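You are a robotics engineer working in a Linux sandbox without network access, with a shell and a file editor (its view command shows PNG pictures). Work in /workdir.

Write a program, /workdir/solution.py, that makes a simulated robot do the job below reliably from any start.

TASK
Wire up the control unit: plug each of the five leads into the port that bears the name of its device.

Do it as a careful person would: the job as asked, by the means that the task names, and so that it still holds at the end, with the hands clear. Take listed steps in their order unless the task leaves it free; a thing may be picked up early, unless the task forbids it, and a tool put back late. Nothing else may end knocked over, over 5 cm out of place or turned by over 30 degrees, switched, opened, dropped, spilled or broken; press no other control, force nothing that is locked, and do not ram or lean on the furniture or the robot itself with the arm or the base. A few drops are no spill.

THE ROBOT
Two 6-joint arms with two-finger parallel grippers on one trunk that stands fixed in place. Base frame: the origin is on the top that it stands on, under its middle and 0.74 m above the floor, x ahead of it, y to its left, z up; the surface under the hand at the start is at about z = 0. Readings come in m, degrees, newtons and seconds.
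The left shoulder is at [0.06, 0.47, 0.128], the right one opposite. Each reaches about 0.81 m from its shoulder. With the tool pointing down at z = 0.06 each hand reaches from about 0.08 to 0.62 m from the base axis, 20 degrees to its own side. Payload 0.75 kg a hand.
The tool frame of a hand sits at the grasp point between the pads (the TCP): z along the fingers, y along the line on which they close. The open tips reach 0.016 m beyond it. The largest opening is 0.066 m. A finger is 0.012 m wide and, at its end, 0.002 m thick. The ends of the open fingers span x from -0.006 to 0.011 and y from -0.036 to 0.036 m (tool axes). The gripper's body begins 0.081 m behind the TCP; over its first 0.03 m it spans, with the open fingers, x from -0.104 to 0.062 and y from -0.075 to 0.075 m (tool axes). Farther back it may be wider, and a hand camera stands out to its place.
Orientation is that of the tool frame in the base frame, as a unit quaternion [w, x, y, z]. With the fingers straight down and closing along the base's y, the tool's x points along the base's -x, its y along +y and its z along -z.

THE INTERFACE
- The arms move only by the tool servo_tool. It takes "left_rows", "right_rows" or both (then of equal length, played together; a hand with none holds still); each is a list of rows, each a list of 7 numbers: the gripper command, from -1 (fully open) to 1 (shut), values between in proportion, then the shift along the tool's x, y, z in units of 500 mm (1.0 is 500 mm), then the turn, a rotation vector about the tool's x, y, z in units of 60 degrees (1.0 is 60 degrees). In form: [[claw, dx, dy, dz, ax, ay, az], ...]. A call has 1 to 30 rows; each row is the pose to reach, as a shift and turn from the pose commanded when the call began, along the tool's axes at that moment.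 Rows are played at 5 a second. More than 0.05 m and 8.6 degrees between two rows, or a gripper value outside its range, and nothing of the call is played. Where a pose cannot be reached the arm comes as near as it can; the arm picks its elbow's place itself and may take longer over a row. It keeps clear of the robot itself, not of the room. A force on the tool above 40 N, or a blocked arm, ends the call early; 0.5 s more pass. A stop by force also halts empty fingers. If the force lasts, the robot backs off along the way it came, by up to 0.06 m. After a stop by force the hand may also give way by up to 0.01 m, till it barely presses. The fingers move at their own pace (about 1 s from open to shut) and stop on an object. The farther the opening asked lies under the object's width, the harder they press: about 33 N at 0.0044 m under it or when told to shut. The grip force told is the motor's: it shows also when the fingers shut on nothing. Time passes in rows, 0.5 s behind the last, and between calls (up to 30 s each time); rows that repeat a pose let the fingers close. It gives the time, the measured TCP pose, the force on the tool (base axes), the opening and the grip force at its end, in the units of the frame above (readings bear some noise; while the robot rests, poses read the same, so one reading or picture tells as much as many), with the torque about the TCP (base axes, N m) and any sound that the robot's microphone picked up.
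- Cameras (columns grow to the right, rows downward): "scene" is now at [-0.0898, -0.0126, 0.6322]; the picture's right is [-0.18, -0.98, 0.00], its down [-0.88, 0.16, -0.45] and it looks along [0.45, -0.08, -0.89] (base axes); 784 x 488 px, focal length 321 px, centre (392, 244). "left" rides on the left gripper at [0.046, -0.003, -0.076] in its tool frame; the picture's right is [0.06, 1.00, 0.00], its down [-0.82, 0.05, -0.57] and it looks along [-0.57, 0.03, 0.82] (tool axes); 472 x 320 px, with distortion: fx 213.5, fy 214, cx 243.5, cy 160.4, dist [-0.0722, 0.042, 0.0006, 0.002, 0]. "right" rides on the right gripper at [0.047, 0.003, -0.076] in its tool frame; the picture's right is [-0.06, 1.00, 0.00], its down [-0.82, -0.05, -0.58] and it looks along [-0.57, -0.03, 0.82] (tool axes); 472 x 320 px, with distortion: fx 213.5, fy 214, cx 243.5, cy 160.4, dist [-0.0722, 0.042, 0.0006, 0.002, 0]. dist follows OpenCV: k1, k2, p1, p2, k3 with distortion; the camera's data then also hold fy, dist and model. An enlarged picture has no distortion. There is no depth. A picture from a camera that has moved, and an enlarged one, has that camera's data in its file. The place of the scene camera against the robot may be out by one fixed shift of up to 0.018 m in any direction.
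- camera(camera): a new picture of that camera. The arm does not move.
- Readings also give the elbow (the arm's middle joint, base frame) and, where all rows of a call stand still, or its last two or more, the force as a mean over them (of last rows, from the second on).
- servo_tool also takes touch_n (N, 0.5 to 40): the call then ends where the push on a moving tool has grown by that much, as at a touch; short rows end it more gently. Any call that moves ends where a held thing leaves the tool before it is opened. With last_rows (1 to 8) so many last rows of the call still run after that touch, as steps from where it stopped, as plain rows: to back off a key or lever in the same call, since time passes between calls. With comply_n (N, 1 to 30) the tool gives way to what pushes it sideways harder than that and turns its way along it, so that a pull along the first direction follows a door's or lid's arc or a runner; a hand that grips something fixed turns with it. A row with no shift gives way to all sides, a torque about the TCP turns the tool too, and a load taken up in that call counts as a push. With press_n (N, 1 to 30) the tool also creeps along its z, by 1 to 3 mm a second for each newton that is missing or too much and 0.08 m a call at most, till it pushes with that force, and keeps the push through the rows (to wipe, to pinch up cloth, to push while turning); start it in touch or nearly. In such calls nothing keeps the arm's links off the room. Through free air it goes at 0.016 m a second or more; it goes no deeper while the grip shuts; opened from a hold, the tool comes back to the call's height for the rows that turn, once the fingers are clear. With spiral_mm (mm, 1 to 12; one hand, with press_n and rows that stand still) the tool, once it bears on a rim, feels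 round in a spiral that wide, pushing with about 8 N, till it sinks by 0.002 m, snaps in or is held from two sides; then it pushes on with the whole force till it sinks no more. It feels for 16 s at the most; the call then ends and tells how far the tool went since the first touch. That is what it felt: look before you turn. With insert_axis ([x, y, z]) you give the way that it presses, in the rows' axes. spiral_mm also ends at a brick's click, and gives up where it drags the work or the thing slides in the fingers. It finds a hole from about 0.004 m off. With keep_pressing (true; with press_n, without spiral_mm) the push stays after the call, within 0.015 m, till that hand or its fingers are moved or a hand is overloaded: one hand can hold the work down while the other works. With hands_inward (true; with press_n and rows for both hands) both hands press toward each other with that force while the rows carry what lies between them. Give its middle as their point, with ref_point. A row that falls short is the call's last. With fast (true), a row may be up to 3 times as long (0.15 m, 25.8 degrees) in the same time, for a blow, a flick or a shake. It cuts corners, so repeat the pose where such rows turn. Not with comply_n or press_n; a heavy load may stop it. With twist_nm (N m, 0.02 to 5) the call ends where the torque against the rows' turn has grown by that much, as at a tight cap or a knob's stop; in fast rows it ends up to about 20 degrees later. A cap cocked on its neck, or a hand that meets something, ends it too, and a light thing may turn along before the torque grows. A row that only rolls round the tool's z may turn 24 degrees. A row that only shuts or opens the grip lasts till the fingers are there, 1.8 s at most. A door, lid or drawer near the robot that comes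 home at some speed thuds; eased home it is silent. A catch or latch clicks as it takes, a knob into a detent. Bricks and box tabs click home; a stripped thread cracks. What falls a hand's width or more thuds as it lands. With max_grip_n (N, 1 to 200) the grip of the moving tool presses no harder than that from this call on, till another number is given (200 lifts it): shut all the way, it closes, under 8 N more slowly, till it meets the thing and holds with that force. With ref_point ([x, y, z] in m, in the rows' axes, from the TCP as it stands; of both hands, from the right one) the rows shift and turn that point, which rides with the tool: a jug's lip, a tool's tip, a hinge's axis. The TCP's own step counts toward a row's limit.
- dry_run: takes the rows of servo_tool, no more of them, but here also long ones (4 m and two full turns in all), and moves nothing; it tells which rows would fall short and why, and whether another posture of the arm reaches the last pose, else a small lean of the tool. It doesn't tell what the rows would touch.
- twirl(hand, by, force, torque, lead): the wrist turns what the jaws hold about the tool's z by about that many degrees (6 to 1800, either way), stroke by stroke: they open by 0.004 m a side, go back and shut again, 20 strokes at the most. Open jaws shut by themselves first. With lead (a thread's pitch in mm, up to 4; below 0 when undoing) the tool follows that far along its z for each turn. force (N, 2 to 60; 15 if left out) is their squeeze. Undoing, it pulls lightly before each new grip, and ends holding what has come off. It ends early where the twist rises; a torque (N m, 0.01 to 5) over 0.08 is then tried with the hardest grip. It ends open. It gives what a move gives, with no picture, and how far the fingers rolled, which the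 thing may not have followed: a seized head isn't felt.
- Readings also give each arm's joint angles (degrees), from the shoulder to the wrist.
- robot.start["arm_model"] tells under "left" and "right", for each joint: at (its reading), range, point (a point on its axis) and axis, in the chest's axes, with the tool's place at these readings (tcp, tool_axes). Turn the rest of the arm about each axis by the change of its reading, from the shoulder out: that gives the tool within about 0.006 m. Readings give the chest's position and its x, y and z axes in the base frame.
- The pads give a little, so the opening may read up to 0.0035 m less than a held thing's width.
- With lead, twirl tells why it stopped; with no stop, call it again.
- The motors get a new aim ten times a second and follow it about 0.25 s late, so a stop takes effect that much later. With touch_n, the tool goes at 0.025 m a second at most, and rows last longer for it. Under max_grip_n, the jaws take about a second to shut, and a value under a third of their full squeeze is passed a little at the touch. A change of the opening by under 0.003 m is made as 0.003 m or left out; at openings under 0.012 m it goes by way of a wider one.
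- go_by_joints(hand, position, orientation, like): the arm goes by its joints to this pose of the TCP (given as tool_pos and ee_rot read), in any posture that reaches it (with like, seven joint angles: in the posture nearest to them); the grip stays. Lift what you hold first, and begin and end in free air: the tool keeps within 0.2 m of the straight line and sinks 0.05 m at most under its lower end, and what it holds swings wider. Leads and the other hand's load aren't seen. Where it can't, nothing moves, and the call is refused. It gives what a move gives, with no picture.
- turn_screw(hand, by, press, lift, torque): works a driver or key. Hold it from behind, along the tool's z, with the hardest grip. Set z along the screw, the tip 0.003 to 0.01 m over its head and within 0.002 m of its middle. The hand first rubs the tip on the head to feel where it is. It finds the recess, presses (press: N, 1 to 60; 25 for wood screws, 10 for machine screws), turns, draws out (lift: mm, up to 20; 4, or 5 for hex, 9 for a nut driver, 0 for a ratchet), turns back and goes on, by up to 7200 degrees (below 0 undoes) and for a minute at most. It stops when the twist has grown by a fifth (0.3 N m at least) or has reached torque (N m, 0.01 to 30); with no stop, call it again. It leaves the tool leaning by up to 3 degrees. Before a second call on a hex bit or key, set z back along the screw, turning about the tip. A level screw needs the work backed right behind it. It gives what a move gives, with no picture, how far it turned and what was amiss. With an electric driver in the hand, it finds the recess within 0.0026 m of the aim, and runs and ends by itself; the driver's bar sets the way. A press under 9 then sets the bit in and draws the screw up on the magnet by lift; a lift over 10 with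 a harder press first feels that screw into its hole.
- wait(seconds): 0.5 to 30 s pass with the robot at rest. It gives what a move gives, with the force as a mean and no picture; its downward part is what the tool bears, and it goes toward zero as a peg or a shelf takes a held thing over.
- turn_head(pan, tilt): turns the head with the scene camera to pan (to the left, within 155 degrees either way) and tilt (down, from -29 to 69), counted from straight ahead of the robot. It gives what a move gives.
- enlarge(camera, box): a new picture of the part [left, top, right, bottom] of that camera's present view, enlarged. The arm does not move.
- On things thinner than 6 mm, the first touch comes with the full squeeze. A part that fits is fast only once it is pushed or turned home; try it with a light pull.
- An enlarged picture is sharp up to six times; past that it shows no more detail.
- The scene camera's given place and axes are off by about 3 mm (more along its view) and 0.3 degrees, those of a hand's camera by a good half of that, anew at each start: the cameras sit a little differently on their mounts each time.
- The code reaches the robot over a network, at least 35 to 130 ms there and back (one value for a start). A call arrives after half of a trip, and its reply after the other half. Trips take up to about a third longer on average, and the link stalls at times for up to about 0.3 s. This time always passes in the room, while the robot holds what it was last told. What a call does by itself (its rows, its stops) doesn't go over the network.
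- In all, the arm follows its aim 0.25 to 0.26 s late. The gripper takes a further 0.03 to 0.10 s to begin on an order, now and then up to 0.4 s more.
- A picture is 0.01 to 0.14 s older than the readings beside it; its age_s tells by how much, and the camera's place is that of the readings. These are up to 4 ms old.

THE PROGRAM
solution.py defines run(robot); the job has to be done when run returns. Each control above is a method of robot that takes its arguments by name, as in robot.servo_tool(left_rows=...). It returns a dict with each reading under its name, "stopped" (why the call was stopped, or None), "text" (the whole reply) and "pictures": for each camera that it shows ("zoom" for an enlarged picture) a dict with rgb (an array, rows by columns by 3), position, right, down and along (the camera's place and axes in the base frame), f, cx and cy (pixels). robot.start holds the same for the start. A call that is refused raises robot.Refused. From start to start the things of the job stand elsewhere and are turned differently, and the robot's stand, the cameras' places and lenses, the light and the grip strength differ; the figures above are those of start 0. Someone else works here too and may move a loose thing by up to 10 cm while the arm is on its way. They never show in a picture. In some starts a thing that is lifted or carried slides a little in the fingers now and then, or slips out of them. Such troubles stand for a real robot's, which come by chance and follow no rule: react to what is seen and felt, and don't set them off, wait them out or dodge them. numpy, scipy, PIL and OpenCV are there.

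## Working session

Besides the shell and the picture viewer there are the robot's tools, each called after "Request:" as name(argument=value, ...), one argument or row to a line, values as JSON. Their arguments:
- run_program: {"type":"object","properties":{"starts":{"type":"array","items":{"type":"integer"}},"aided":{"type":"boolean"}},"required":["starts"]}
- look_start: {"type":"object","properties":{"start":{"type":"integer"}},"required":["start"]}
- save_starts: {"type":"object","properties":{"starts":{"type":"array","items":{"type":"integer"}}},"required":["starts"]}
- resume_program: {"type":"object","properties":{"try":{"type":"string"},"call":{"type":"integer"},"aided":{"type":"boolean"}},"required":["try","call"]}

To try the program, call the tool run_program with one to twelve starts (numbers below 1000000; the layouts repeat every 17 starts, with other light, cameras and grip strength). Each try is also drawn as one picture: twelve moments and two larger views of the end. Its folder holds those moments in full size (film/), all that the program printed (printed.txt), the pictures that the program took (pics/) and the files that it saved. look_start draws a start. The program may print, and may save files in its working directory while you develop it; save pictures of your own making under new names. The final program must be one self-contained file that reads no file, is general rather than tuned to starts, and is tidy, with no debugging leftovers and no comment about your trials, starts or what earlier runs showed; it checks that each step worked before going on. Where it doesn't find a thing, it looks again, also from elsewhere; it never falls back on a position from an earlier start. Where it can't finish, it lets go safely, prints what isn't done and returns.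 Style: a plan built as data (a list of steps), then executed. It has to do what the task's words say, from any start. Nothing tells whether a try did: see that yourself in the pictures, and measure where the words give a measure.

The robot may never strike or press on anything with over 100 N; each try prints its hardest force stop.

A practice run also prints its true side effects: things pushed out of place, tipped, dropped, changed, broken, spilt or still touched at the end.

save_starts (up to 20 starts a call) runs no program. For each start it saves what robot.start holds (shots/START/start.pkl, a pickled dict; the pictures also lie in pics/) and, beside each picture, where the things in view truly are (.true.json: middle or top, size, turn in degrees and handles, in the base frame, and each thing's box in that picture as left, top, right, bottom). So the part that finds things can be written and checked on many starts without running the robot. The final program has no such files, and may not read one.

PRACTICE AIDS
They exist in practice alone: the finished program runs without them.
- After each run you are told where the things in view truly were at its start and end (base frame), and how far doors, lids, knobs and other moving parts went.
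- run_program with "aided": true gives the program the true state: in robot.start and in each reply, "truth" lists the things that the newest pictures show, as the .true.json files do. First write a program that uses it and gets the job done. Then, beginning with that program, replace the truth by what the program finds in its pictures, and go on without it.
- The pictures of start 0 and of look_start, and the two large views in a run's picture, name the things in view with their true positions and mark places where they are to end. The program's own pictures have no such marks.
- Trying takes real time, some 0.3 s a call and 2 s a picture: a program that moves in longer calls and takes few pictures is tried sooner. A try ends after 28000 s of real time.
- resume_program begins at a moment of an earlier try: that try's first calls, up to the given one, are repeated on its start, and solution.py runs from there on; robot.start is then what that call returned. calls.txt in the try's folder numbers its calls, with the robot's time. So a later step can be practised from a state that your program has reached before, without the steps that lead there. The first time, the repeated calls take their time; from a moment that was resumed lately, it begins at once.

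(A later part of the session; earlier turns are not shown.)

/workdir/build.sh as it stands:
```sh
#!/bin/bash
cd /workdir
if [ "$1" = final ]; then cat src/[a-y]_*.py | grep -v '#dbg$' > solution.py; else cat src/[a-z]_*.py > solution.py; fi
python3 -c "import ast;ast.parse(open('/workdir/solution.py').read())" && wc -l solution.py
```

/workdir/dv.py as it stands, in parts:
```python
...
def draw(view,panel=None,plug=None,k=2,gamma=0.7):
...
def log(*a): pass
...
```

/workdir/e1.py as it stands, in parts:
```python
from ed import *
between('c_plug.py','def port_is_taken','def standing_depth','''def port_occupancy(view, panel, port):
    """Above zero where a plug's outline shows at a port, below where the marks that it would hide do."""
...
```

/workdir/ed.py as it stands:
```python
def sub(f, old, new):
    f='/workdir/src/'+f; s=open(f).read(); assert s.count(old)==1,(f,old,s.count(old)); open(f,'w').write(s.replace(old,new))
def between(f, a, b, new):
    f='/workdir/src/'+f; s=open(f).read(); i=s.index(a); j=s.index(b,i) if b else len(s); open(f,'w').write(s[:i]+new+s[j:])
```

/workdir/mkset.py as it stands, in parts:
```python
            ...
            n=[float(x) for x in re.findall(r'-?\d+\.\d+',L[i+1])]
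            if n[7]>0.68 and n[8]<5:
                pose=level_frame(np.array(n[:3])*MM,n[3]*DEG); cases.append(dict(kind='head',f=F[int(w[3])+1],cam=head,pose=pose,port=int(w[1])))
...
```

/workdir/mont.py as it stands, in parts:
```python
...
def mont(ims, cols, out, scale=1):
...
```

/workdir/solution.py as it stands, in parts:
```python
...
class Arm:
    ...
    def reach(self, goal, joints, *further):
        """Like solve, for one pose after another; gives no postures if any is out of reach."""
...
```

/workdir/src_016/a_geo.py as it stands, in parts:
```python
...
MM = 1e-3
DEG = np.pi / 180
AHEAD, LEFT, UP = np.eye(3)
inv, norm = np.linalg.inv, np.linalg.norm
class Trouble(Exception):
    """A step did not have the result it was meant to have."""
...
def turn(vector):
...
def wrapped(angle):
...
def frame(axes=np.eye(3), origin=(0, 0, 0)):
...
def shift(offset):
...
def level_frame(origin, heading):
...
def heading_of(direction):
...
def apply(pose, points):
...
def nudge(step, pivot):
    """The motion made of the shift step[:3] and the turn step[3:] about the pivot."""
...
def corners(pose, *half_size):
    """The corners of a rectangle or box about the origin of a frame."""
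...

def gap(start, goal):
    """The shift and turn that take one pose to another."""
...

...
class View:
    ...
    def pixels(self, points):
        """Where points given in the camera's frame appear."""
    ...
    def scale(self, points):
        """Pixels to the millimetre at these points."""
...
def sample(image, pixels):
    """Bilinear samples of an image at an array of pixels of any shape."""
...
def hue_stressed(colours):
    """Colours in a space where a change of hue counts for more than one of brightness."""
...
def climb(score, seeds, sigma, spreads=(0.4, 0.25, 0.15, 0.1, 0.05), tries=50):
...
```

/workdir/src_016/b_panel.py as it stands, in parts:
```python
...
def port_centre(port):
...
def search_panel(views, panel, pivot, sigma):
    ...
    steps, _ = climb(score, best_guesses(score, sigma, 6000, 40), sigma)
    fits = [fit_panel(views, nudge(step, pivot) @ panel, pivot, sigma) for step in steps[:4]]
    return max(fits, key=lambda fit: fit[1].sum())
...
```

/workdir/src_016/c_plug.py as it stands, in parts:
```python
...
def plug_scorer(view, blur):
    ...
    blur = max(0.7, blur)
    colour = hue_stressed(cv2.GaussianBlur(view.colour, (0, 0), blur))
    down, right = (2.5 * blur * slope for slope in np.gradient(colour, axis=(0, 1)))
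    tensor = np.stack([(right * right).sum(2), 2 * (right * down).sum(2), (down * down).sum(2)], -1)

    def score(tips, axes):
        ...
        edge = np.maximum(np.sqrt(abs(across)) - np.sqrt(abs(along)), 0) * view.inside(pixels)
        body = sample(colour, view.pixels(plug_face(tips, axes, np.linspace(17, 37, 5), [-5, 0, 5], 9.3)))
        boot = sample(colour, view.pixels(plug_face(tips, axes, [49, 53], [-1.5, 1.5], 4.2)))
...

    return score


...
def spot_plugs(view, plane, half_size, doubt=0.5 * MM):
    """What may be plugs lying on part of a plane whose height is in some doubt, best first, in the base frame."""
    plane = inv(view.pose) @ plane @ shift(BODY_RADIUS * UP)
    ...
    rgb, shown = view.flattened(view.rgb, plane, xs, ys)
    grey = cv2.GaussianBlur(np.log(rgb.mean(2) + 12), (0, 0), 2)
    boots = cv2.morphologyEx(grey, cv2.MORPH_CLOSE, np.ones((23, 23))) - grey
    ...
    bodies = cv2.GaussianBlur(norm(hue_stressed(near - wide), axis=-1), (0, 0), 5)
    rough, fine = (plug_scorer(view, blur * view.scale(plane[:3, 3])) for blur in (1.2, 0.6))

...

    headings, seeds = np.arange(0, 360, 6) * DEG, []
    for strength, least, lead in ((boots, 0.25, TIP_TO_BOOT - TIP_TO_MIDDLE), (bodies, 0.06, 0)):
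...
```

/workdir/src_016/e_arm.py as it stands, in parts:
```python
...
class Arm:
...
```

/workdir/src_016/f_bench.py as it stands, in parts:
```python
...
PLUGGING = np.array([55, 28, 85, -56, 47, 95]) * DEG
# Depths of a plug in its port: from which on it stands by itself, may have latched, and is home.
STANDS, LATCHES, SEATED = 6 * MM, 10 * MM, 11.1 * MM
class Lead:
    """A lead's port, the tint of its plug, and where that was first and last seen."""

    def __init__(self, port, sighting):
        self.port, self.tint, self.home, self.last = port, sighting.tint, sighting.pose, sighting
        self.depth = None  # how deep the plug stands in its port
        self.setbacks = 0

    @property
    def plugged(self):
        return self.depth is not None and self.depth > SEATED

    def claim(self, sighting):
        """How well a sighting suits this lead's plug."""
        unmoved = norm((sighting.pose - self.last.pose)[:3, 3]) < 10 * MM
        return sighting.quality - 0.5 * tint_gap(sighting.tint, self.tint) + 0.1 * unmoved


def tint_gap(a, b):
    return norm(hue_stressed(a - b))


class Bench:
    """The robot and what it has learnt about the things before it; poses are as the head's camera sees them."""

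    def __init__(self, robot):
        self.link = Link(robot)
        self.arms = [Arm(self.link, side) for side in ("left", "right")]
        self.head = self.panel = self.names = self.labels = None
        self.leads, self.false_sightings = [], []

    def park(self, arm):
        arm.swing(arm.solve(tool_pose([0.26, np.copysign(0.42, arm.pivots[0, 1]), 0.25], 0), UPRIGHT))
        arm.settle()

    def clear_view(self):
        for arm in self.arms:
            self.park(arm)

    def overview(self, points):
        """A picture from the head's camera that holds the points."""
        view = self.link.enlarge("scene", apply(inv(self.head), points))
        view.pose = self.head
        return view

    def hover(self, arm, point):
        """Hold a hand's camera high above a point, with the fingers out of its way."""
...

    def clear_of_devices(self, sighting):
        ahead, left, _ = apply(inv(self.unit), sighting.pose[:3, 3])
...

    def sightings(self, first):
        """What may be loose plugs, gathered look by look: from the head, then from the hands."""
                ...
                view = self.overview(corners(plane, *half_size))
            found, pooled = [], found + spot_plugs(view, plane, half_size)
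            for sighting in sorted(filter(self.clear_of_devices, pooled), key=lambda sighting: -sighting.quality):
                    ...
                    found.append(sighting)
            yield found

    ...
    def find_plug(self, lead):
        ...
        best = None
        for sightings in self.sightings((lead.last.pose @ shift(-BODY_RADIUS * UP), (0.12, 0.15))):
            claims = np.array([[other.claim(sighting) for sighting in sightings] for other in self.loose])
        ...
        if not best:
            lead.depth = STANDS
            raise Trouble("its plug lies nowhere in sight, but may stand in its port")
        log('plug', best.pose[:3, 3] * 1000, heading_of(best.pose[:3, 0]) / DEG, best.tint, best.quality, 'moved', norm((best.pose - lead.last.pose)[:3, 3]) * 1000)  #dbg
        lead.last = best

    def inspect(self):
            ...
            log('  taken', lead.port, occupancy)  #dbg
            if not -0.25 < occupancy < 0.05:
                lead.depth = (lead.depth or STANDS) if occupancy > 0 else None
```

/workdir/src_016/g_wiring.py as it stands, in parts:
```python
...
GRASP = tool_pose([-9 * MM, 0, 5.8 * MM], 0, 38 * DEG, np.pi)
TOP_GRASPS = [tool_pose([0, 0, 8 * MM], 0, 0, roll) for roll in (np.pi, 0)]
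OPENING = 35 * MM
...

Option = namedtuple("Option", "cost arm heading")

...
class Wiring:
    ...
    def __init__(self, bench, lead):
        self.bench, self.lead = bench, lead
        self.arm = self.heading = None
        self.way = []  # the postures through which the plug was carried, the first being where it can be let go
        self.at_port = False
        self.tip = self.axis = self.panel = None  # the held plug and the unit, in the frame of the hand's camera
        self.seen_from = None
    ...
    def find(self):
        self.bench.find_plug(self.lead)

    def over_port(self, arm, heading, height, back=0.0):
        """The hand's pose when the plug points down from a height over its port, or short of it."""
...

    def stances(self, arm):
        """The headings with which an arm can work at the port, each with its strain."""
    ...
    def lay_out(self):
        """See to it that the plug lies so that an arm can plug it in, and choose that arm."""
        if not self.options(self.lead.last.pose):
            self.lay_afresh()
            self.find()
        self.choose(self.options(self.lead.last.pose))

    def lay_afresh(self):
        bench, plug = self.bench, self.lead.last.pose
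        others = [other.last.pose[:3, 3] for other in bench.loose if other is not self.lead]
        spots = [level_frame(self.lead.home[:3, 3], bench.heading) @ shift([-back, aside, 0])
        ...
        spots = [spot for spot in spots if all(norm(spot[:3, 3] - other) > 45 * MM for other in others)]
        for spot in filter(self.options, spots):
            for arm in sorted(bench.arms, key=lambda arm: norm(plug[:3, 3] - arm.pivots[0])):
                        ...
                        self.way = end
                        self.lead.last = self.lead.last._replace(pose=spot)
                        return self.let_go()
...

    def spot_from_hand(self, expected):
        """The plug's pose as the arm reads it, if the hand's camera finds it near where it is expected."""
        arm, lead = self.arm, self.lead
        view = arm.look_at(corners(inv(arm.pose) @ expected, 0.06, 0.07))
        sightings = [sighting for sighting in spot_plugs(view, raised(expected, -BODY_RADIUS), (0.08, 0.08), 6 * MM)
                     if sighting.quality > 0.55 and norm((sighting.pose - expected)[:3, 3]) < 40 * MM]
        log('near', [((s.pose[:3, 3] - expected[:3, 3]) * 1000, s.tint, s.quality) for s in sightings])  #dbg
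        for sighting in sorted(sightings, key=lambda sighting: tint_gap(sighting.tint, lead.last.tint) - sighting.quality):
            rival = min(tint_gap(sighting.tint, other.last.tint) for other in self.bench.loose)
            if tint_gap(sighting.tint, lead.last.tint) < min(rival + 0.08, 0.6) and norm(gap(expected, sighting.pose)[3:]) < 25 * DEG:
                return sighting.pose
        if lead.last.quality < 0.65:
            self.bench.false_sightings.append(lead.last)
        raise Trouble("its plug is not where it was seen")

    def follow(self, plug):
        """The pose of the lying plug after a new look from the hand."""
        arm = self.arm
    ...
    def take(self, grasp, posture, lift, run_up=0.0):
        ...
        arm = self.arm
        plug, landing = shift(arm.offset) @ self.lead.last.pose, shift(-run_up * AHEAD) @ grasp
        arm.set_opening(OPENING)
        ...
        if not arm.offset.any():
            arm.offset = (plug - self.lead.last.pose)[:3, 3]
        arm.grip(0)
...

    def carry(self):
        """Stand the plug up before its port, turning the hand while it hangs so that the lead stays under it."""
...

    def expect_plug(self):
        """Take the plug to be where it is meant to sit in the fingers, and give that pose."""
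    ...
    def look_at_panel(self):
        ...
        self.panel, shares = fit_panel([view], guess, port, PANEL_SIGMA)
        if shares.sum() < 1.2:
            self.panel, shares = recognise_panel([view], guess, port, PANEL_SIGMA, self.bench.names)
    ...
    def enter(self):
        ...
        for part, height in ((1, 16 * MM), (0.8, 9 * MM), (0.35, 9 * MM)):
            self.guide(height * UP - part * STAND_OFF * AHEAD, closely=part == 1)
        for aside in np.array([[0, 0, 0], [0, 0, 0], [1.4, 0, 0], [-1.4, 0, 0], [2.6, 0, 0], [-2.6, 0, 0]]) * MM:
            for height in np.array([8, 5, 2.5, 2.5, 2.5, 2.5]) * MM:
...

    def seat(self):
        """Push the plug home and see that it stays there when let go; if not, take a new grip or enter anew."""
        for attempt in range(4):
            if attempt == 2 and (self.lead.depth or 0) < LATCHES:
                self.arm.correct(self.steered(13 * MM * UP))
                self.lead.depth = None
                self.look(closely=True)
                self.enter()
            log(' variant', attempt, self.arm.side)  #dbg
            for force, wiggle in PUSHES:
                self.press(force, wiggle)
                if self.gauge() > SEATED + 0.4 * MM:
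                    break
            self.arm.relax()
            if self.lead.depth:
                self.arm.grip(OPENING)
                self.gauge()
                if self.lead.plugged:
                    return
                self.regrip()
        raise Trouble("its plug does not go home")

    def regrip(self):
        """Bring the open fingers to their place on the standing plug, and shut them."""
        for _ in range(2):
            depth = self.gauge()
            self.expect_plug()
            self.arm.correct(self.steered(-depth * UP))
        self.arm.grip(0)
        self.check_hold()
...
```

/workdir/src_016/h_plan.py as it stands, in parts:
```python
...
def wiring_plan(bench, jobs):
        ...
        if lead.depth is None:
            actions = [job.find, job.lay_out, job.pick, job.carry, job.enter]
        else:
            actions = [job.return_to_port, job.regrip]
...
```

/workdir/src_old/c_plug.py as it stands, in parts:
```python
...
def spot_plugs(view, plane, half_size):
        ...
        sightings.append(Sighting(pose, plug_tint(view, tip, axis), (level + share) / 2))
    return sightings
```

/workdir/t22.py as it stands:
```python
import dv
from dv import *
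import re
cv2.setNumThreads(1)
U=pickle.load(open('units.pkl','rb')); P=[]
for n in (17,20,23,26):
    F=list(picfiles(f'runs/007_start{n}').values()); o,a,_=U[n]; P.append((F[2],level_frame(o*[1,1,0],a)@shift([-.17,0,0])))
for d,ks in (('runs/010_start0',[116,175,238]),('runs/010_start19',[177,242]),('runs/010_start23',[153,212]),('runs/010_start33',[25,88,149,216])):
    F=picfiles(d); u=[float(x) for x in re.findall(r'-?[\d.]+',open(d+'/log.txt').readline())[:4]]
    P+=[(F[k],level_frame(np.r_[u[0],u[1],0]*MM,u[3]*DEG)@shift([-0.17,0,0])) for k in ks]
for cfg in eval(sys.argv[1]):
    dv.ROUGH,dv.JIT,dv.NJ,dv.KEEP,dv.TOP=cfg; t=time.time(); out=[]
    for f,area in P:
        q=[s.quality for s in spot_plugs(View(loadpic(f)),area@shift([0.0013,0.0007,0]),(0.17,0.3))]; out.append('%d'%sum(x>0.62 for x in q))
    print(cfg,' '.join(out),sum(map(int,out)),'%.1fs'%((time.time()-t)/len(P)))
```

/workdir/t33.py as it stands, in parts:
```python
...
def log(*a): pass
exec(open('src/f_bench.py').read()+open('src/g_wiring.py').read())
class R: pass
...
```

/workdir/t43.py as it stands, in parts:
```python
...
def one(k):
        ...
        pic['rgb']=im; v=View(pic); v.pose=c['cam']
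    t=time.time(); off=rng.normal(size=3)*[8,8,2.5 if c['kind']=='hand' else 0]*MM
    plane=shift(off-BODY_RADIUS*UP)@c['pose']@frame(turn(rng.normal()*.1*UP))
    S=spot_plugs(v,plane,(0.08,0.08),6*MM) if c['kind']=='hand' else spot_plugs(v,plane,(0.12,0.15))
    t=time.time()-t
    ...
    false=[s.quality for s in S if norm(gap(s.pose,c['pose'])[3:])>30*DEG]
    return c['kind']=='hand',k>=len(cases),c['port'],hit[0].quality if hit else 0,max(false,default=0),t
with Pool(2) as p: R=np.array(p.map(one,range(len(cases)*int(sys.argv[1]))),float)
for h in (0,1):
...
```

```bash
cd /workdir && cat > e3.py <<'E'
from ed import *
between('c_plug.py','        body = sample(colour','    return score\n','''        body = sample(colour, view.pixels(plug_face(tips, axes, np.linspace(15, 39, 7), [-5, 0, 5], 9.3)))
        body = body.reshape(-1, 3, 7, 3)
        stripes = np.median(body, 2, keepdims=True)
        patchy = np.sort(norm(body - stripes, axis=-1))[..., 4].mean(-1)
        boot = sample(colour, view.pixels(plug_face(tips, axes, [48.5, 51.5, 54.5], [-1.5, 1.5], 4.2)))
        darker = np.sqrt(3) * (stripes.mean((1, 3)) - boot.mean(-1))
        return (edge / (edge + 0.15)).mean(-1) + 0.3 * np.clip(darker, 0, 0.5).mean(-1) - 0.5 * np.minimum(patchy, 0.2)

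''')
between('c_plug.py','    headings, seeds = ','','''    headings, seeds = np.arange(0, 360, 8) * DEG, []
    offsets = np.vstack([np.zeros(3), 2.5 * MM * spokes(5), 5 * MM * spokes(8)])
    for strength, least, lead in ((boots, 0.25, TIP_TO_BOOT - TIP_TO_MIDDLE), (bodies, 0.06, 0)):
        for row, column in peaks(strength * shown, least, 30):
            states = np.column_stack([xs[column] + lead * np.cos(headings), ys[row] + lead * np.sin(headings), headings])
            states = (states[:, None] + offsets).reshape(-1, 3)
            seeds += list(states[np.argsort(-rough(*placed(states)))[:6]])
    if not seeds:
        return []
    sigma = np.array([6 * MM, 6 * MM, 12 * DEG])
    states, _ = climb(lambda states: rough(*placed(states)), np.array(seeds), sigma, (0.3, 0.2), 16)
    states, levels = climb(lambda states: fine(*placed(states)), states[:100], sigma, (0.3, 0.25, 0.15, 0.1), 24)
    sightings, taken = [], []
    for tip, axis, level in zip(*placed(states), levels):
        if level < 0.35 or any(norm(tip - other) < 3 * MM for other in taken):
            continue
        taken.append(tip)
        tip, axis, share = fit_plug([view], tip, axis, np.array([3 * MM, 3 * MM, doubt, 0.1, 0.02]))
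        pose = level_frame(apply(view.pose, tip - TIP_TO_MIDDLE * axis), heading_of(view.pose[:3, :3] @ axis))
        sightings.append(Sighting(pose, plug_tint(view, tip, axis), (fine(tip, axis)[0] + share) / 2))
    return distinct(sightings)


def distinct(sightings):
    """The best sighting in each place, best first."""
    kept = []
    for sighting in sorted(sightings, key=lambda sighting: -sighting.quality):
        if all(distance(sighting.pose, other.pose) > 17 * MM for other in kept):
            kept.append(sighting)
    return kept


''')
sub('a_geo.py','''def gap(start, goal):''','''def distance(a, b):
    return norm(a[:3, 3] - b[:3, 3])


def gap(start, goal):''')
E
python3 e3.py; export OMP_NUM_THREADS=1; time python3 t43.py 6
```

```text
head free 14 missed 0 [] q [0.69 0.72 0.81] false [0.45 0.56 0.62] t 1.74
head crossed 70 missed 5 [4. 1. 4. 4. 0.] q [0.62 0.65 0.74] false [0.46 0.59 0.71] t 1.81
hand free 13 missed 0 [] q [0.81 0.81 0.84] false [0.42 0.48 0.48] t 1.06
hand crossed 65 missed 0 [] q [0.65 0.69 0.77] false [0.48 0.57 0.64] t 1.30
real	2m9.008s
user	4m3.018s
sys	0m6.614s
```

```bash
cd /workdir && python3 - <<'E'
s=open('t43.py').read()
s=s.replace("    return c['kind']=='hand',k>=","""    if not hit or hit[0].quality<.58 or max(false,default=0)>.64:
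        b=min(S,key=lambda s:distance(s.pose,c['pose'])) if not hit or hit[0].quality<.58 else [s for s in S if s.quality==max(false)][0]
        Q=inv(v.pose)@b.pose; im=draw(v,plug=(apply(Q,TIP_TO_MIDDLE*AHEAD),Q[:3,0]),k=2,gamma=1); m=(v.pixels((Q if hit else P)[:3,3])*2).astype(int)
        im=cv2.copyMakeBorder(im,190,190,190,190,0)[m[1]:m[1]+380,m[0]:m[0]+380].copy()
        tp,ax=apply(P,TIP_TO_MIDDLE*AHEAD),P[:3,0]
        cv2.putText(im,'%d q%.2f true %.2f %.2f'%(k,b.quality,*[plug_scorer(v,x*v.scale(tp))(tp,ax)[0] for x in (1.2,.6)]),(5,20),0,.6,(0,0,255),2); cv2.imwrite('view/miss_%03d.png'%k,im)
    return c['kind']=='hand',k>=""").replace("with Pool(2)","os.system('rm -f view/miss_*')\nwith Pool(2)")
s+="M=[cv2.imread(f) for f in sorted(glob.glob('view/miss_*'))][:15]\nif M: mont(M,5,'view/a.png')\n"
open('t43.py','w').write(s)
E
export OMP_NUM_THREADS=1; python3 t43.py 6
```

```text
head free 14 missed 0 [] q [0.69 0.72 0.81] false [0.45 0.56 0.62] t 1.70
head crossed 70 missed 5 [4. 1. 4. 4. 0.] q [0.62 0.65 0.74] false [0.46 0.59 0.71] t 1.74
hand free 13 missed 0 [] q [0.81 0.81 0.84] false [0.42 0.48 0.48] t 1.04
hand crossed 65 missed 0 [] q [0.65 0.69 0.77] false [0.48 0.57 0.64] t 1.26
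```

View /workdir/view/a.png

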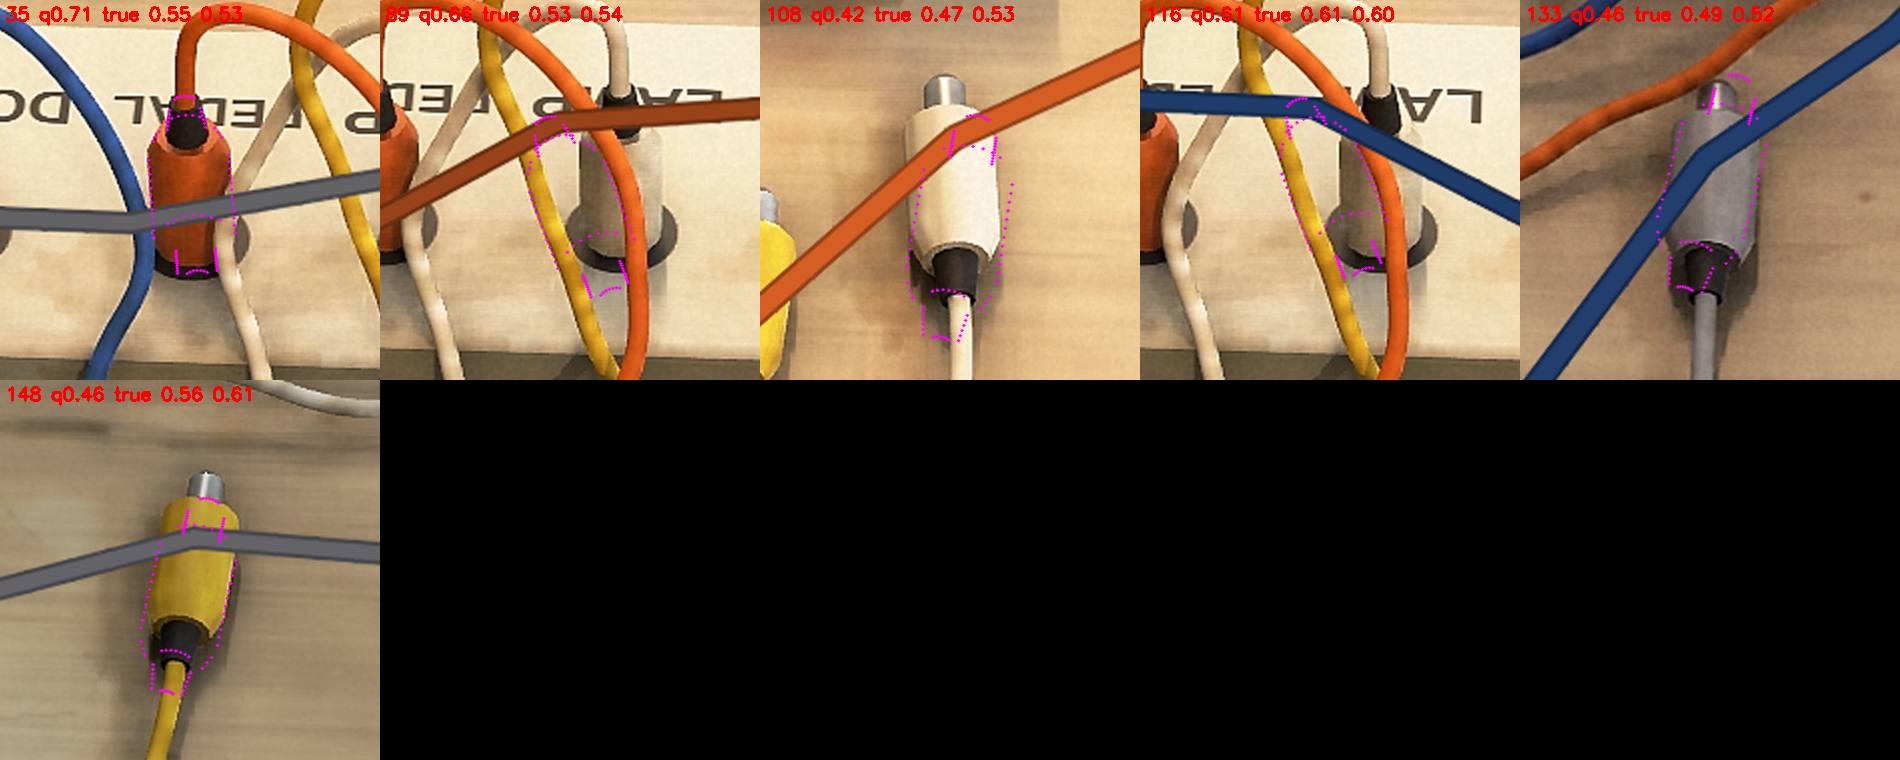

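```bash
cd /workdir && python3 - <<'E'
import pickle
c=pickle.load(open('lying_017.pkl','rb')); c=[x for x in c if x['pose'][2,3]<0.03]; pickle.dump(c,open('lying_017.pkl','wb')); print(len(c))
from ed import *
sub('c_plug.py','rough, fine = (plug_scorer(view, blur * view.scale(plane[:3, 3])) for blur in (1.2, 0.6))','rough, fine = (plug_scorer(view, blur * view.scale(plane[:3, 3])) for blur in (1.7, 0.6))')
sub('c_plug.py','np.array(seeds), sigma, (0.3, 0.2), 16)','np.array(seeds), sigma, (0.4, 0.25), 16)\n    states, _ = climb(lambda states: rough(*placed(states)), states[:100], sigma, (0.8, 0.4), 60)')
sub('c_plug.py','states[:100], sigma, (0.3, 0.25, 0.15, 0.1), 24)','states, sigma, (0.25, 0.15, 0.1), 24)')
E
sed -i 's/n\[7\]>0.68 and/n[7]>0.68 and n[2]<30 and/' mkset.py; export OMP_NUM_THREADS=1; python3 t43.py 9
```

```text
26
head free 13 missed 0 [] q [0.74 0.76 0.81] false [0.45 0.51 0.53] t 1.58
head crossed 104 missed 13 [0. 1. 0. 1. 0. 4. 1. 1. 1. 0. 4. 1. 3.] q [0.52 0.68 0.74] false [0.45 0.53 0.7 ] t 1.78
hand free 13 missed 0 [] q [0.8  0.81 0.84] false [0.4  0.52 0.52] t 1.04
hand crossed 104 missed 1 [1.] q [0.54 0.7  0.79] false [0.49 0.57 0.61] t 1.33
```

```bash
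cd /workdir && ls view/miss_*; python3 - <<'E'
s=open('t43.py').read()
s=s[:s.index("os.system('rm -f")]
s=s.replace("    t=time.time(); off","    global V,TRUE; V,TRUE=v,P\n    t=time.time(); off").replace("    S=spot_plugs(v,plane,(0.08","    global PL; PL=inv(v.pose)@plane@shift(BODY_RADIUS*UP)\n    S=spot_plugs(v,plane,(0.08")
s+='''
import dv
_c=dv.climb; _p=dv.peaks
def climb(score,seeds,*a):
    T=inv(PL)@TRUE; t=np.array([T[0,3],T[1,3],heading_of(T[:3,0])])
    def near(S):
        D=S-t; D[:,2]=wrapped(D[:,2]); k=norm(D[:,:2],axis=1)<15*MM
        return np.c_[D[k]/[MM,MM,DEG],score(S[k])*100].round().astype(int).tolist()[:12] if k.any() else []
    print(' true %.2f'%score(t[None])[0],'in',near(seeds)); r=_c(score,seeds,*a); print('     out',near(r[0])); return r
def peaks(s,l,n):
    T=inv(PL)@TRUE; r=_p(s,l,n); q=r[:,::-1]-[120,150]-T[:2,3]/MM; print(' peaks',[(i,q[i].round().tolist()) for i in range(len(q)) if norm(q[i])<35]); return r
dv.climb=climb; dv.peaks=peaks
for f in sorted(glob.glob('view/miss_*'))[:4]: print(f); print(one(int(f[-7:-4])))
'''
open('t44.py','w').write(s)
E
python3 t44.py
```

```text
view/miss_030.png
view/miss_042.png
view/miss_064.png
view/miss_068.png
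view/miss_090.png
view/miss_102.png
view/miss_104.png
view/miss_147.png
view/miss_164.png
view/miss_182.png
view/miss_202.png
view/miss_206.png
view/miss_216.png
view/miss_218.png
view/miss_030.png
 peaks [(0, [-22.0, 2.0]), (7, [10.0, 25.0]), (13, [6.0, 10.0])]
 peaks [(0, [-19.0, -1.0]), (3, [7.0, 8.0])]
 true 0.47 in [[3, 5, -5, 28], [3, 12, 67, 27], [12, 8, 67, 27], [2, 8, 67, 27], [12, 8, 83, 27], [7, 3, -5, 27]]
     out [[1, 1, -9, 42], [2, 3, -6, 37], [0, 12, 75, 36], [-1, 8, 70, 32], [13, 7, 64, 28], [12, 8, 83, 27]]
 true 0.47 in []
     out []
 true 0.61 in []
     out []
(False, True, 0, 0, np.float64(0.44494819044927736), 1.8630807399749756)
view/miss_042.png
 peaks [(0, [-23.0, 4.0]), (7, [6.0, -4.0]), (15, [2.0, 11.0])]
 peaks [(2, [-22.0, 2.0]), (7, [-4.0, 10.0]), (8, [10.0, -17.0])]
 true 0.42 in [[-5, -11, -39, 49], [-2, -11, -39, 46], [-4, -8, -39, 45], [1, -12, -79, 40], [0, 6, 1, 35], [-4, 5, 121, 34], [-7, 6, -63, 33], [0, 13, -39, 32], [-4, 5, -55, 30], [-1, 10, 9, 30]]
     out [[-4, -10, -38, 50], [-3, -10, -39, 50], [-5, -10, -41, 48], [-2, -11, -75, 45], [0, -12, -78, 41], [-1, 2, -8, 41], [-8, 4, 131, 38], [0, 15, -44, 37], [-14, -3, 158, 36], [-6, 2, -67, 35], [-3, 3, -60, 33], [1, 7, 6, 31]]
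 true 0.42 in [[-4, -10, -38, 50], [-3, -10, -39, 50], [-5, -10, -41, 48], [-2, -11, -75, 45], [0, -12, -78, 41]]
     out [[-4, -10, -38, 50], [-3, -11, -39, 50], [-3, -12, -41, 49], [-1, -10, -73, 46], [-1, -6, -72, 44]]
 true 0.54 in [[-4, -10, -38, 31], [-3, -11, -39, 28], [-3, -12, -41, 28], [-1, -10, -73, 33], [-1, -6, -72, 35]]
     out [[0, -10, -72, 39], [-2, -6, -72, 36], [-3, -14, -40, 33], [-3, -13, -40, 33], [-5, -11, -39, 32]]
(False, True, 1, 0, np.float64(0.4402108083373345), 1.7752513885498047)
view/miss_064.png
 peaks [(0, [-21.0, 2.0]), (7, [0.0, 8.0]), (9, [18.0, -8.0])]
 peaks [(0, [-20.0, -1.0]), (23, [7.0, 34.0])]
 true 0.52 in [[-1, -6, -22, 54], [1, -5, -22, 53], [-4, -5, -22, 52], [-4, -3, 162, 46], [-6, -2, 162, 45], [-3, -5, 154, 44], [-5, -7, 170, 43], [-4, -6, 162, 43], [-1, -7, 162, 42], [-15, -1, 162, 40]]
     out [[-1, -5, -21, 56], [0, -5, -22, 56], [-1, -6, -22, 54], [-3, -3, 158, 50], [-5, -3, 159, 50], [-3, -4, 156, 49], [-1, -5, 156, 48], [-3, -3, 160, 48], [-5, -7, 170, 43]]
 true 0.52 in [[-1, -5, -21, 56], [0, -5, -22, 56], [-1, -6, -22, 54], [-3, -3, 158, 50], [-5, -3, 159, 50], [-3, -4, 156, 49], [-1, -5, 156, 48], [-3, -3, 160, 48]]
     out [[-2, -4, -21, 56], [-1, -5, -21, 56], [-1, -5, -20, 56], [-4, -4, 158, 51], [-4, -4, 158, 50], [-3, -4, 156, 50], [-2, -4, 156, 50], [-3, -4, 156, 50]]
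 true 0.57 in [[-2, -4, -21, 39], [-1, -5, -21, 39], [-1, -5, -20, 39], [-4, -4, 158, 38], [-4, -4, 158, 37], [-3, -4, 156, 38], [-2, -4, 156, 36], [-3, -4, 156, 36]]
     out [[-1, -4, -20, 41], [-1, -4, -20, 41], [-1, -4, -20, 41], [-3, -4, 157, 39], [-2, -5, 156, 39], [-3, -4, 158, 39], [-2, -5, 158, 39], [-4, -3, 158, 38]]
(False, True, 0, 0, np.float64(0.46729606770871907), 1.8131768703460693)
view/miss_068.png
 peaks [(0, [-22.0, 4.0]), (8, [24.0, 3.0]), (9, [23.0, -5.0]), (12, [21.0, 12.0])]
 peaks [(2, [-22.0, 2.0]), (6, [21.0, 9.0]), (12, [-0.0, -2.0])]
 true 0.60 in [[1, -1, 0, 61], [-1, 2, -8, 56], [-1, 2, 0, 55], [-4, 0, -8, 54], [-2, -1, -16, 53], [-3, 0, 0, 52], [-1, -1, -176, 66], [-3, 1, 176, 60], [-1, 2, -176, 59], [-3, -3, -176, 57], [-4, 1, -176, 55], [1, -1, 176, 55]]
     out [[-3, -1, -179, 71], [-3, -1, -179, 71], [-3, -1, -179, 70], [-2, -1, -180, 70], [-2, -1, -178, 70], [-3, -2, -179, 69], [-3, -2, -178, 69], [-2, -2, -178, 69], [-3, -2, 179, 68], [-1, -1, -179, 67], [-3, -2, 179, 67], [-2, -2, 179, 67]]
 true 0.60 in [[-3, -1, -179, 71], [-3, -1, -179, 71], [-3, -1, -179, 70], [-2, -1, -180, 70], [-2, -1, -178, 70], [-3, -2, -179, 69], [-3, -2, -178, 69], [-2, -2, -178, 69], [-3, -2, 179, 68], [-1, -1, -179, 67], [-3, -2, 179, 67], [-2, -2, 179, 67]]
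     out [[-3, -1, -179, 71], [-3, -1, -179, 71], [-3, -1, -179, 70], [-2, -1, -180, 70], [-3, -1, -178, 70], [-2, -1, -178, 70], [-3, -1, -178, 70], [-3, -1, -177, 69], [-3, -2, -179, 69], [-3, -1, -177, 69], [-3, -2, 179, 69], [-3, -2, -178, 69]]
 true 0.60 in [[-3, -1, -179, 47], [-3, -1, -179, 51], [-3, -1, -179, 51], [-2, -1, -180, 40], [-3, -1, -178, 52], [-2, -1, -178, 44], [-3, -1, -178, 55], [-3, -1, -177, 55], [-3, -2, -179, 50], [-3, -1, -177, 55], [-3, -2, 179, 49], [-3, -2, -178, 49]]
     out [[-4, 0, 178, 64], [-3, 0, 178, 64], [-3, 0, 179, 64], [-3, 0, 179, 63], [-3, 0, 178, 63], [-3, 0, 178, 63], [-3, 0, 179, 63], [-3, 0, 179, 63], [-4, 0, 179, 63], [-3, 0, 179, 63], [-3, 0, 179, 63], [-4, 0, 179, 63]]
(False, True, 1, 0, np.float64(0.7045043198076693), 1.881978988647461)
```

```bash
cd /workdir && python3 - <<'E'
from ed import *
sub('c_plug.py','for blur in (1.7, 0.6))','for blur in (1.0, 0.6))')
sub('c_plug.py','''    colour = hue_stressed(cv2.GaussianBlur(view.colour, (0, 0), blur))
''','''    colour = hue_stressed(cv2.GaussianBlur(view.colour, (0, 0), blur))
    light = cv2.GaussianBlur(view.colour.max(2), (0, 0), blur)
''')
between('c_plug.py','        body = sample(colour','    return score\n','''        body = view.pixels(plug_face(tips, axes, np.linspace(15, 39, 7), [-5, 0, 5], 9.3))
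        boot = view.pixels(plug_face(tips, axes, [48.5, 51.5, 54.5], [-1.5, 1.5], 4.2))
        darker = np.median(sample(light, body), -1, keepdims=True) - sample(light, boot)
        stripes = sample(colour, body).reshape(-1, 3, 7, 3)
        patchy = np.sort(norm(stripes - np.median(stripes, 2, keepdims=True), axis=-1))[..., 4].mean(-1)
        return (edge / (edge + 0.15)).mean(-1) + 0.2 * np.clip(darker, -0.3, 0.8).mean(-1) - 0.5 * np.minimum(patchy, 0.2)

''')
sub('c_plug.py','grey = cv2.GaussianBlur(np.log(rgb.mean(2) + 12), (0, 0), 2)','grey = cv2.GaussianBlur(np.log(rgb.max(2) + 12), (0, 0), 2)')
between('c_plug.py','    headings, seeds = ','    sightings, taken = ','''    headings, seeds = np.arange(0, 360, 5) * DEG, []
    offsets = np.vstack([np.zeros(3), 2.2 * MM * spokes(6), 4.4 * MM * spokes(12)])
    for strength, least, lead in ((boots, 0.35, TIP_TO_BOOT - TIP_TO_MIDDLE), (bodies, 0.06, 0)):
        for row, column in peaks(strength * shown, least, 20):
            states = np.column_stack([xs[column] + lead * np.cos(headings), ys[row] + lead * np.sin(headings), headings])
            states = (states[:, None] + offsets).reshape(-1, 3)
            seeds += list(states[np.argsort(-rough(*placed(states)))[:8]])
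    if not seeds:
        return []
    sigma = np.array([6 * MM, 6 * MM, 12 * DEG])
    states, _ = climb(lambda states: rough(*placed(states)), np.array(seeds), sigma, (0.3, 0.2), 16)
    states, levels = climb(lambda states: fine(*placed(states)), states[:160], sigma, (0.3, 0.2, 0.1), 24)
''')
E
export OMP_NUM_THREADS=1; python3 t43.py 9
```

```text
head free 13 missed 0 [] q [0.75 0.77 0.82] false [0.43 0.47 0.47] t 2.09
head crossed 104 missed 3 [1. 2. 4.] q [0.54 0.67 0.74] false [0.45 0.52 0.69] t 2.15
hand free 13 missed 0 [] q [0.81 0.81 0.84] false [0.4  0.48 0.49] t 1.41
hand crossed 104 missed 0 [] q [0.65 0.71 0.79] false [0.48 0.55 0.57] t 1.70
```

```bash
cd /workdir && cat > e4.py <<'E'
from ed import *
# detector
sub('c_plug.py','headings, seeds = np.arange(0, 360, 5) * DEG, []','headings, seeds = np.arange(0, 360, 5) * DEG, [np.zeros(3)]')
sub('c_plug.py','''    if not seeds:
        return []
''','')
sub('c_plug.py','    return distinct(sightings)\n','    return sightings\n')
sub('c_plug.py','whose height is in some doubt, best first, in the base frame','whose height is in some doubt, in the base frame')
# panel
sub('b_panel.py','for step in steps[:4]]','for step in (np.zeros(6), *steps[:4])]')
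sub('g_wiring.py','if shares.sum() < 1.2:','if shares.sum() < 1.1:')
# sightings
sub('f_bench.py','''        unmoved = norm((sighting.pose - self.last.pose)[:3, 3]) < 10 * MM
        return sighting.quality - 0.5 * tint_gap(sighting.tint, self.tint) + 0.1 * unmoved
''','''        return sighting.quality - 0.5 * tint_gap(sighting.tint, self.tint) + 0.1 * alike(sighting.pose, self.last)
''')
sub('f_bench.py','''    """A lead's port, the tint of its plug, and where that was first and last seen."""''','''    """A lead's port, the tint of its plug, and where that is known to have lain first and last."""''')
sub('f_bench.py','port, sighting.tint, sighting.pose, sighting\n','port, sighting.tint, sighting.pose, sighting.pose\n')
sub('f_bench.py','''def tint_gap(a, b):''','''def alike(a, b):
    return distance(a, b) < 10 * MM and norm(gap(a, b)[3:]) < 20 * DEG


def tint_gap(a, b):''')
sub('f_bench.py','''        self.leads, self.false_sightings = [], []
''','''        self.leads = []
        self.unconfirmed = []  # poses of plugs that a hand went for without finding them
''')
between('f_bench.py','    def clear_of_devices','    def sightings','''    def plausible(self, sighting):
        """Whether a plug can be lying there: on the open table, or on the unit beside the standing ones."""
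        ahead, left, up = place = apply(inv(self.unit), sighting.pose[:3, 3])
        if up < 0:
            return ahead < -0.11 or (ahead < -0.04 and abs(left) < 0.17)
        standing = [port_centre(lead.port) for lead in self.leads if lead.depth]
        return -0.04 < ahead < 0.07 and abs(left) < 0.15 and all(norm(place - port) > 21 * MM for port in standing)

    def discounted(self, sighting):
        failures = sum(alike(sighting.pose, pose) for pose in self.unconfirmed)
        return sighting._replace(quality=sighting.quality - 0.07 * failures)

''')
between('f_bench.py','            found, pooled = ','            yield found','''            found = distinct(found + [self.discounted(s) for s in spot_plugs(view, plane, half_size) if self.plausible(s)])
''')
sub('f_bench.py','self.sightings((lead.last.pose @ shift','self.sightings((lead.last @ shift')
sub('f_bench.py',"norm((best.pose - lead.last.pose)[:3, 3]) * 1000","distance(best.pose, lead.last) * 1000")
sub('f_bench.py','''        lead.last = best
''','''        self.unconfirmed.append(best.pose)
        return best
''')
sub('g_wiring.py','''        self.bench.find_plug(self.lead)
''','''        self.sighting = self.bench.find_plug(self.lead)
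''')
sub('g_wiring.py','''        self.arm = self.heading = None
''','''        self.sighting = self.arm = self.heading = None
''')
sub('g_wiring.py','''        self.at_port = False
        self.tip = ''','''        self.at_port = self.jammed = False
        self.jams = 0
        self.tip = ''')
sub('g_wiring.py','if not self.options(self.lead.last.pose):','if not self.options(self.sighting.pose):')
sub('g_wiring.py','self.choose(self.options(self.lead.last.pose))','self.choose(self.options(self.sighting.pose))')
sub('g_wiring.py','bench, plug = self.bench, self.lead.last.pose','bench, plug = self.bench, self.sighting.pose')
sub('g_wiring.py','other.last.pose[:3, 3] for','other.last[:3, 3] for')
sub('g_wiring.py','self.lead.last = self.lead.last._replace(pose=spot)','self.lead.last = spot')
sub('g_wiring.py','TOP_GRASPS = [tool_pose([0, 0, 8 * MM], 0, 0, roll) for roll in (np.pi, 0)]','TOP_GRASPS = [tool_pose([0, 0, 8 * MM], 0, tilt * DEG, roll) for tilt in (0, 18, -18, 35, -35) for roll in (np.pi, 0)]')
between('g_wiring.py','    def spot_from_hand','    def follow','''    def spot_from_hand(self, expected):
        """The plug's pose as the arm reads it, if the hand's camera finds it near where it is expected."""
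        arm, bench = self.arm, self.bench
        view = arm.look_at(corners(inv(arm.pose) @ expected, 0.06, 0.07))
        rivals = [other.tint for other in bench.loose if other is not self.lead]
        sightings = distinct(spot_plugs(view, raised(expected, -BODY_RADIUS), (0.08, 0.08), 6 * MM))
        log('near', [((s.pose[:3, 3] - expected[:3, 3]) * 1000, s.tint, s.quality) for s in sightings if s.quality > 0.5])  #dbg
        for pose, tint, quality in sorted(sightings, key=lambda s: tint_gap(s.tint, self.sighting.tint) - s.quality):
            in_place = distance(pose, expected) < 40 * MM and norm(gap(expected, pose)[3:]) < 25 * DEG
            limit = min([0.6] + [tint_gap(tint, rival) + 0.08 for rival in rivals])
            if quality > 0.55 and in_place and tint_gap(tint, self.sighting.tint) < limit:
                self.lead.last = self.sighting.pose
                bench.unconfirmed = [other for other in bench.unconfirmed if not alike(other, self.lead.last)]
                return pose
        raise Trouble("its plug is not where it was seen")

''')
sub('g_wiring.py','shift(arm.offset) @ self.lead.last.pose, shift','shift(arm.offset) @ self.sighting.pose, shift')
sub('g_wiring.py','(plug - self.lead.last.pose)[:3, 3]','(plug - self.sighting.pose)[:3, 3]')
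# coming in
between('g_wiring.py','    def over_port','    def stances','''    def over_port(self, arm, heading, height, back=0.0, aside=0.0):
        """The hand's pose when the plug points down from a height over its port, or from near there."""
        middle = apply(self.bench.unit, port_centre(self.lead.port) + [-back, aside, height + TIP_TO_MIDDLE])
        return frame(turn(heading * UP) @ turn(np.pi / 2 * LEFT) @ turn(np.pi * AHEAD), middle + arm.offset) @ GRASP

''')
between('g_wiring.py','    def carry(self):','    def expect_plug','''    @property
    def lane(self):
        """How far to the left of its port the plug comes in: away from its neighbours, and further out after a jam."""
        taken = [other.port for other in self.bench.leads if other.depth]
        away = (self.lead.port - 1 in taken) - (self.lead.port + 1 in taken)
        return -40 * MM * (away or 1) * (-1) ** self.jams if self.jams else 12 * MM * away

    def in_lane(self, back):
        return self.arm.solve(self.over_port(self.arm, self.heading, 0.065, back, self.lane), PLUGGING)

    def carry(self):
        """Stand the plug up well before its port, turning the hand while it hangs so that the lead stays under it."""
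        arm = self.arm
        point = self.bench.on_table(-0.15, port_centre(self.lead.port)[1])[:3, 3] + 0.15 * UP
        outward = (point - arm.pivots[0]) * [1, 1, 0]
        point -= max(0, norm(outward) - 0.54) * unit(outward)
        lean = nudge(np.r_[0, 0, 0, 12 * DEG * np.cross(unit(outward), UP)], point)
        way = [arm.solve(lean @ tool_pose(point, heading_of(self.lead.last[:3, 0]), 0, np.pi), UPRIGHT - 2 * ROLL),
               arm.solve(lean @ tool_pose(point, self.heading), UPRIGHT + ROLL), self.in_lane(2 * STAND_OFF)]
        arm.swing(*way)
        self.way += way
        self.check_hold()

    def line_up(self):
        """Come straight in between the other leads, and see how the plug sits and where the port is."""
        self.at_port = True
        self.arm.swing(self.in_lane(2 * STAND_OFF), self.in_lane(STAND_OFF), pace=0.6)
        self.check_hold()
        self.bench.snapshot()  #dbg
        meant = self.expect_plug()
        self.measure_plug(self.wide_view())
        slid = apply(inv(meant), self.tip - TIP_TO_MIDDLE * self.axis)
        log(' slid', slid * 1000)  #dbg
        if abs(slid[0]) > 10 * MM or abs(slid[2]) > 7 * MM or self.axis @ meant[:3, 0] < np.cos(18 * DEG):
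            raise Trouble("its plug has slid too far in the fingers")
        self.find_port()

''')
sub('f_bench.py','# Depths of a plug','ROLL = np.eye(6)[5]\n# Depths of a plug')
sub('g_wiring.py','''            self.guide(height * UP - part * STAND_OFF * AHEAD, closely=part == 1)
''','''            self.guide(height * UP + part * (self.lane * LEFT - STAND_OFF * AHEAD))
        if self.jams:
            self.guide(9 * MM * UP - 0.4 * self.lane * LEFT)
''')
between('g_wiring.py','    def seat(self):','    def regrip','''    def seat(self):
        """Push the plug home and see that it stays there when let go."""
        log(' variant', self.jams, self.arm.side)  #dbg
        for force, wiggle in PUSHES:
            self.press(force, wiggle)
            if self.gauge() > SEATED + 0.4 * MM:
                break
        self.arm.relax()
        if self.lead.depth:
            self.arm.grip(OPENING)
            self.gauge()
        self.jammed = (self.lead.depth or 0) < LATCHES
        self.jams += self.jammed
        if not self.lead.plugged:
            raise Trouble("its plug does not go home")

    def pull_out(self):
        """Take a jammed plug out and well back, so that a lead that it has pinched can spring free."""
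        self.arm.correct(self.steered(13 * MM * UP))
        self.look(closely=True)
        self.guide(13 * MM * UP)
        if self.miss[2] < 3 * MM:
            self.jammed = False
            raise Trouble("its plug does not come out")
        self.lead.depth, self.jammed = None, False
        self.arm.correct(self.steered(16 * MM * UP - STAND_OFF * AHEAD))
        self.arm.slide(self.over_port(self.arm, self.heading, 0.065, 2 * STAND_OFF), pace=0.6)

''')
sub('h_plan.py','''            actions = [job.find, job.lay_out, job.pick, job.carry, job.enter]
''','''            actions = [job.find, job.lay_out, job.pick, job.carry, job.line_up, job.enter]
        elif job.jammed:
            actions = [job.return_to_port, job.regrip, job.pull_out, job.line_up, job.enter]
''')
E
python3 e4.py; grep -n "last\.\|false_s" src/*.py; sed -n '/def return_to_port/,$p' src/g_wiring.py
```

```text
src/f_bench.py:13:    """A lead's port, the tint of its plug, and where that is known to have lain first and last."""
    def return_to_port(self):
        """Bring the open hand back to a plug that stands in its port."""
        self.choose([stance for arm in self.bench.arms for stance in self.stances(arm)])
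        arm, depth = self.arm, self.lead.depth
        _, near, far = self.way_out(self.over_port(arm, self.heading, -depth))
        arm.set_opening(OPENING)
        arm.swing(arm.solve(far, PLUGGING))
        self.at_port = True
        arm.slide(near, pace=0.6)
        self.expect_plug()
        self.find_port()
        arm.correct(self.way_out(self.steered(-depth * UP))[0])
        self.look_at_panel()
        arm.correct(self.steered(-depth * UP))

    # ------------------------------------------------ letting go

    def withdraw(self):
        self.arm.slide(*self.way_out(self.arm.pose), pace=0.6)
        self.at_port = False
        self.bench.park(self.arm)

    def lay_down(self):
        """Carry the plug back along its way, and lower it onto the table."""
        arm = self.arm
        if self.at_port:
            arm.relax()
            arm.correct(raised(arm.pose, 0.025))
        self.at_port = False
        arm.swing(*self.way[:0:-1])
        del self.way[1:]
        for height in (0.02, 0.002):
            arm.correct(raised(arm.forward(self.way[0])[0], height))

    def let_go(self):
        """End any step safely: lay down a plug that would not stand, open the hand and take it away."""
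        arm = self.arm
        if arm is None:
            return
        if arm.holding and self.lead.depth is None:
            self.lay_down()
        arm.relax()
        arm.grip(OPENING)
        if self.at_port:
            return self.withdraw()
        clear = raised(arm.pose, np.clip(0.15 - arm.pose[2, 3], 0, 0.12))
        arm.swing(*arm.reach(clear, arm.joints), pace=0.6)
        self.bench.park(arm)
```

```bash
cd /workdir && cat > e5.py <<'E'
from ed import *
sub('f_bench.py','''        self.setbacks = 0
''','''        self.stance = None  # how it was carried there
        self.setbacks = 0
''')
sub('f_bench.py','''            lead.depth = STANDS
            raise Trouble("its plug lies nowhere in sight, but may stand in its port")''','''            lead.depth = STANDS if lead.stance else None
            raise Trouble("its plug lies nowhere in sight")''')
sub('f_bench.py','            if not -0.25 < occupancy < 0.05:','            if lead.stance and not -0.25 < occupancy < 0.05:')
between('g_wiring.py','    def stances(self, arm):','    def lay_afresh','''    def stances(self, plug):
        """The arms that can take a plug lying like this into its port, with their headings and strain there."""
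        place = inv(self.bench.unit) @ plug
        if place[0, 3] > -0.05 or abs(heading_of(place[:3, 0])) > 70 * DEG:
            return []
        stances = []
        for arm in self.bench.arms:
            grasp = shift(arm.offset) @ plug @ GRASP
            taking = arm.reach(grasp, GRASPING, raised(grasp, 0.12))
            for slant in np.arange(-25, 26, 5) * DEG if taking else ():
                heading = self.bench.heading + slant
                low, high = self.over_port(arm, heading, -0.015), self.over_port(arm, heading, 0.08, STAND_OFF)
                if plugging := arm.reach(low, PLUGGING, high):
                    cost = max(map(strain, taking)) + max(map(strain, plugging)) + (slant / (15 * DEG)) ** 2
                    stances.append(Stance(arm, heading, cost))
        return [stance for stance in stances if stance.cost < 14]

    def lay_out(self):
        """See to it that the plug lies so that an arm can plug it in, and choose that arm."""
        if not self.stances(self.sighting.pose):
            self.lay_afresh()
            self.find()
        stances = self.stances(self.sighting.pose)
        if not stances:
            raise Trouble("neither arm can take its plug to the port")
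        self.arm, self.heading, _ = min(stances, key=lambda stance: stance.cost)
        log('arm', self.arm.side, _, (self.heading - self.bench.heading) / DEG, self.arm.offset * 1000)  #dbg

''')
sub('g_wiring.py','Option = namedtuple("Option", "cost arm heading")','Stance = namedtuple("Stance", "arm heading cost")')
sub('g_wiring.py','filter(self.options, spots)','filter(self.stances, spots)')
sub('g_wiring.py','''        self.choose([stance for arm in self.bench.arms for stance in self.stances(arm)])
''','''        self.arm, self.heading = self.lead.stance
''')
sub('g_wiring.py','''        self.at_port = True
        self.arm.swing(self.in_lane(2''','''        self.at_port, self.lead.stance = True, (self.arm, self.heading)
        self.arm.swing(self.in_lane(2''')
sub('f_bench.py','# how it was carried there','# the arm that has carried it there, and its heading')
E
python3 e5.py; ./build.sh; python3 -m pyflakes solution.py 2>&1 | head; cat t33.py
```

```text
1501 solution.py
python3.13: No module named pyflakes
from dv import *
def log(*a): pass
exec(open('src/f_bench.py').read()+open('src/g_wiring.py').read())
class R: pass
U=pickle.load(open('units.pkl','rb'))
print(sorted(U))
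ports=dict(yellow=0,white=1,orange=2,blue=3,grey=4)
for s in range(17):
    r=R(); r.start=pickle.load(open('shots/%d/start.pkl'%s,'rb')); b=Bench(r)
    T={}
    for f in glob.glob('shots/%d/pics/*.true.json'%s):
        j=json.load(open(f))
        for t in (j if isinstance(j,list) else j['things']): T[t['name']]=t
    k=next((k for k in U if k%17==s),None)
    if k is None: continue
    b.head=np.eye(4); b.panel=level_frame(U[k][0],U[k][1])
    row='%2d %s %3.0f'%(s,U[k][0][:2],U[k][1]/DEG)
    for c in ('white','blue','yellow','orange','grey'):
        t=T.get(c+' plug')
        if not t: row+=' | %s ?        '%c[0]; continue
        pose=level_frame(t['centre'],(t['yaw']-90)*DEG)
        w=Wiring(b,Lead(ports[c],Sighting(pose,0,1)))
        o=w.options(pose)
        row+=' | %s'%c[0]+''.join(' %s%4.1f'%(a.side[0],min([x[0] for x in o if x[1] is a],default=99)) for a in b.arms)
    print(row)
```

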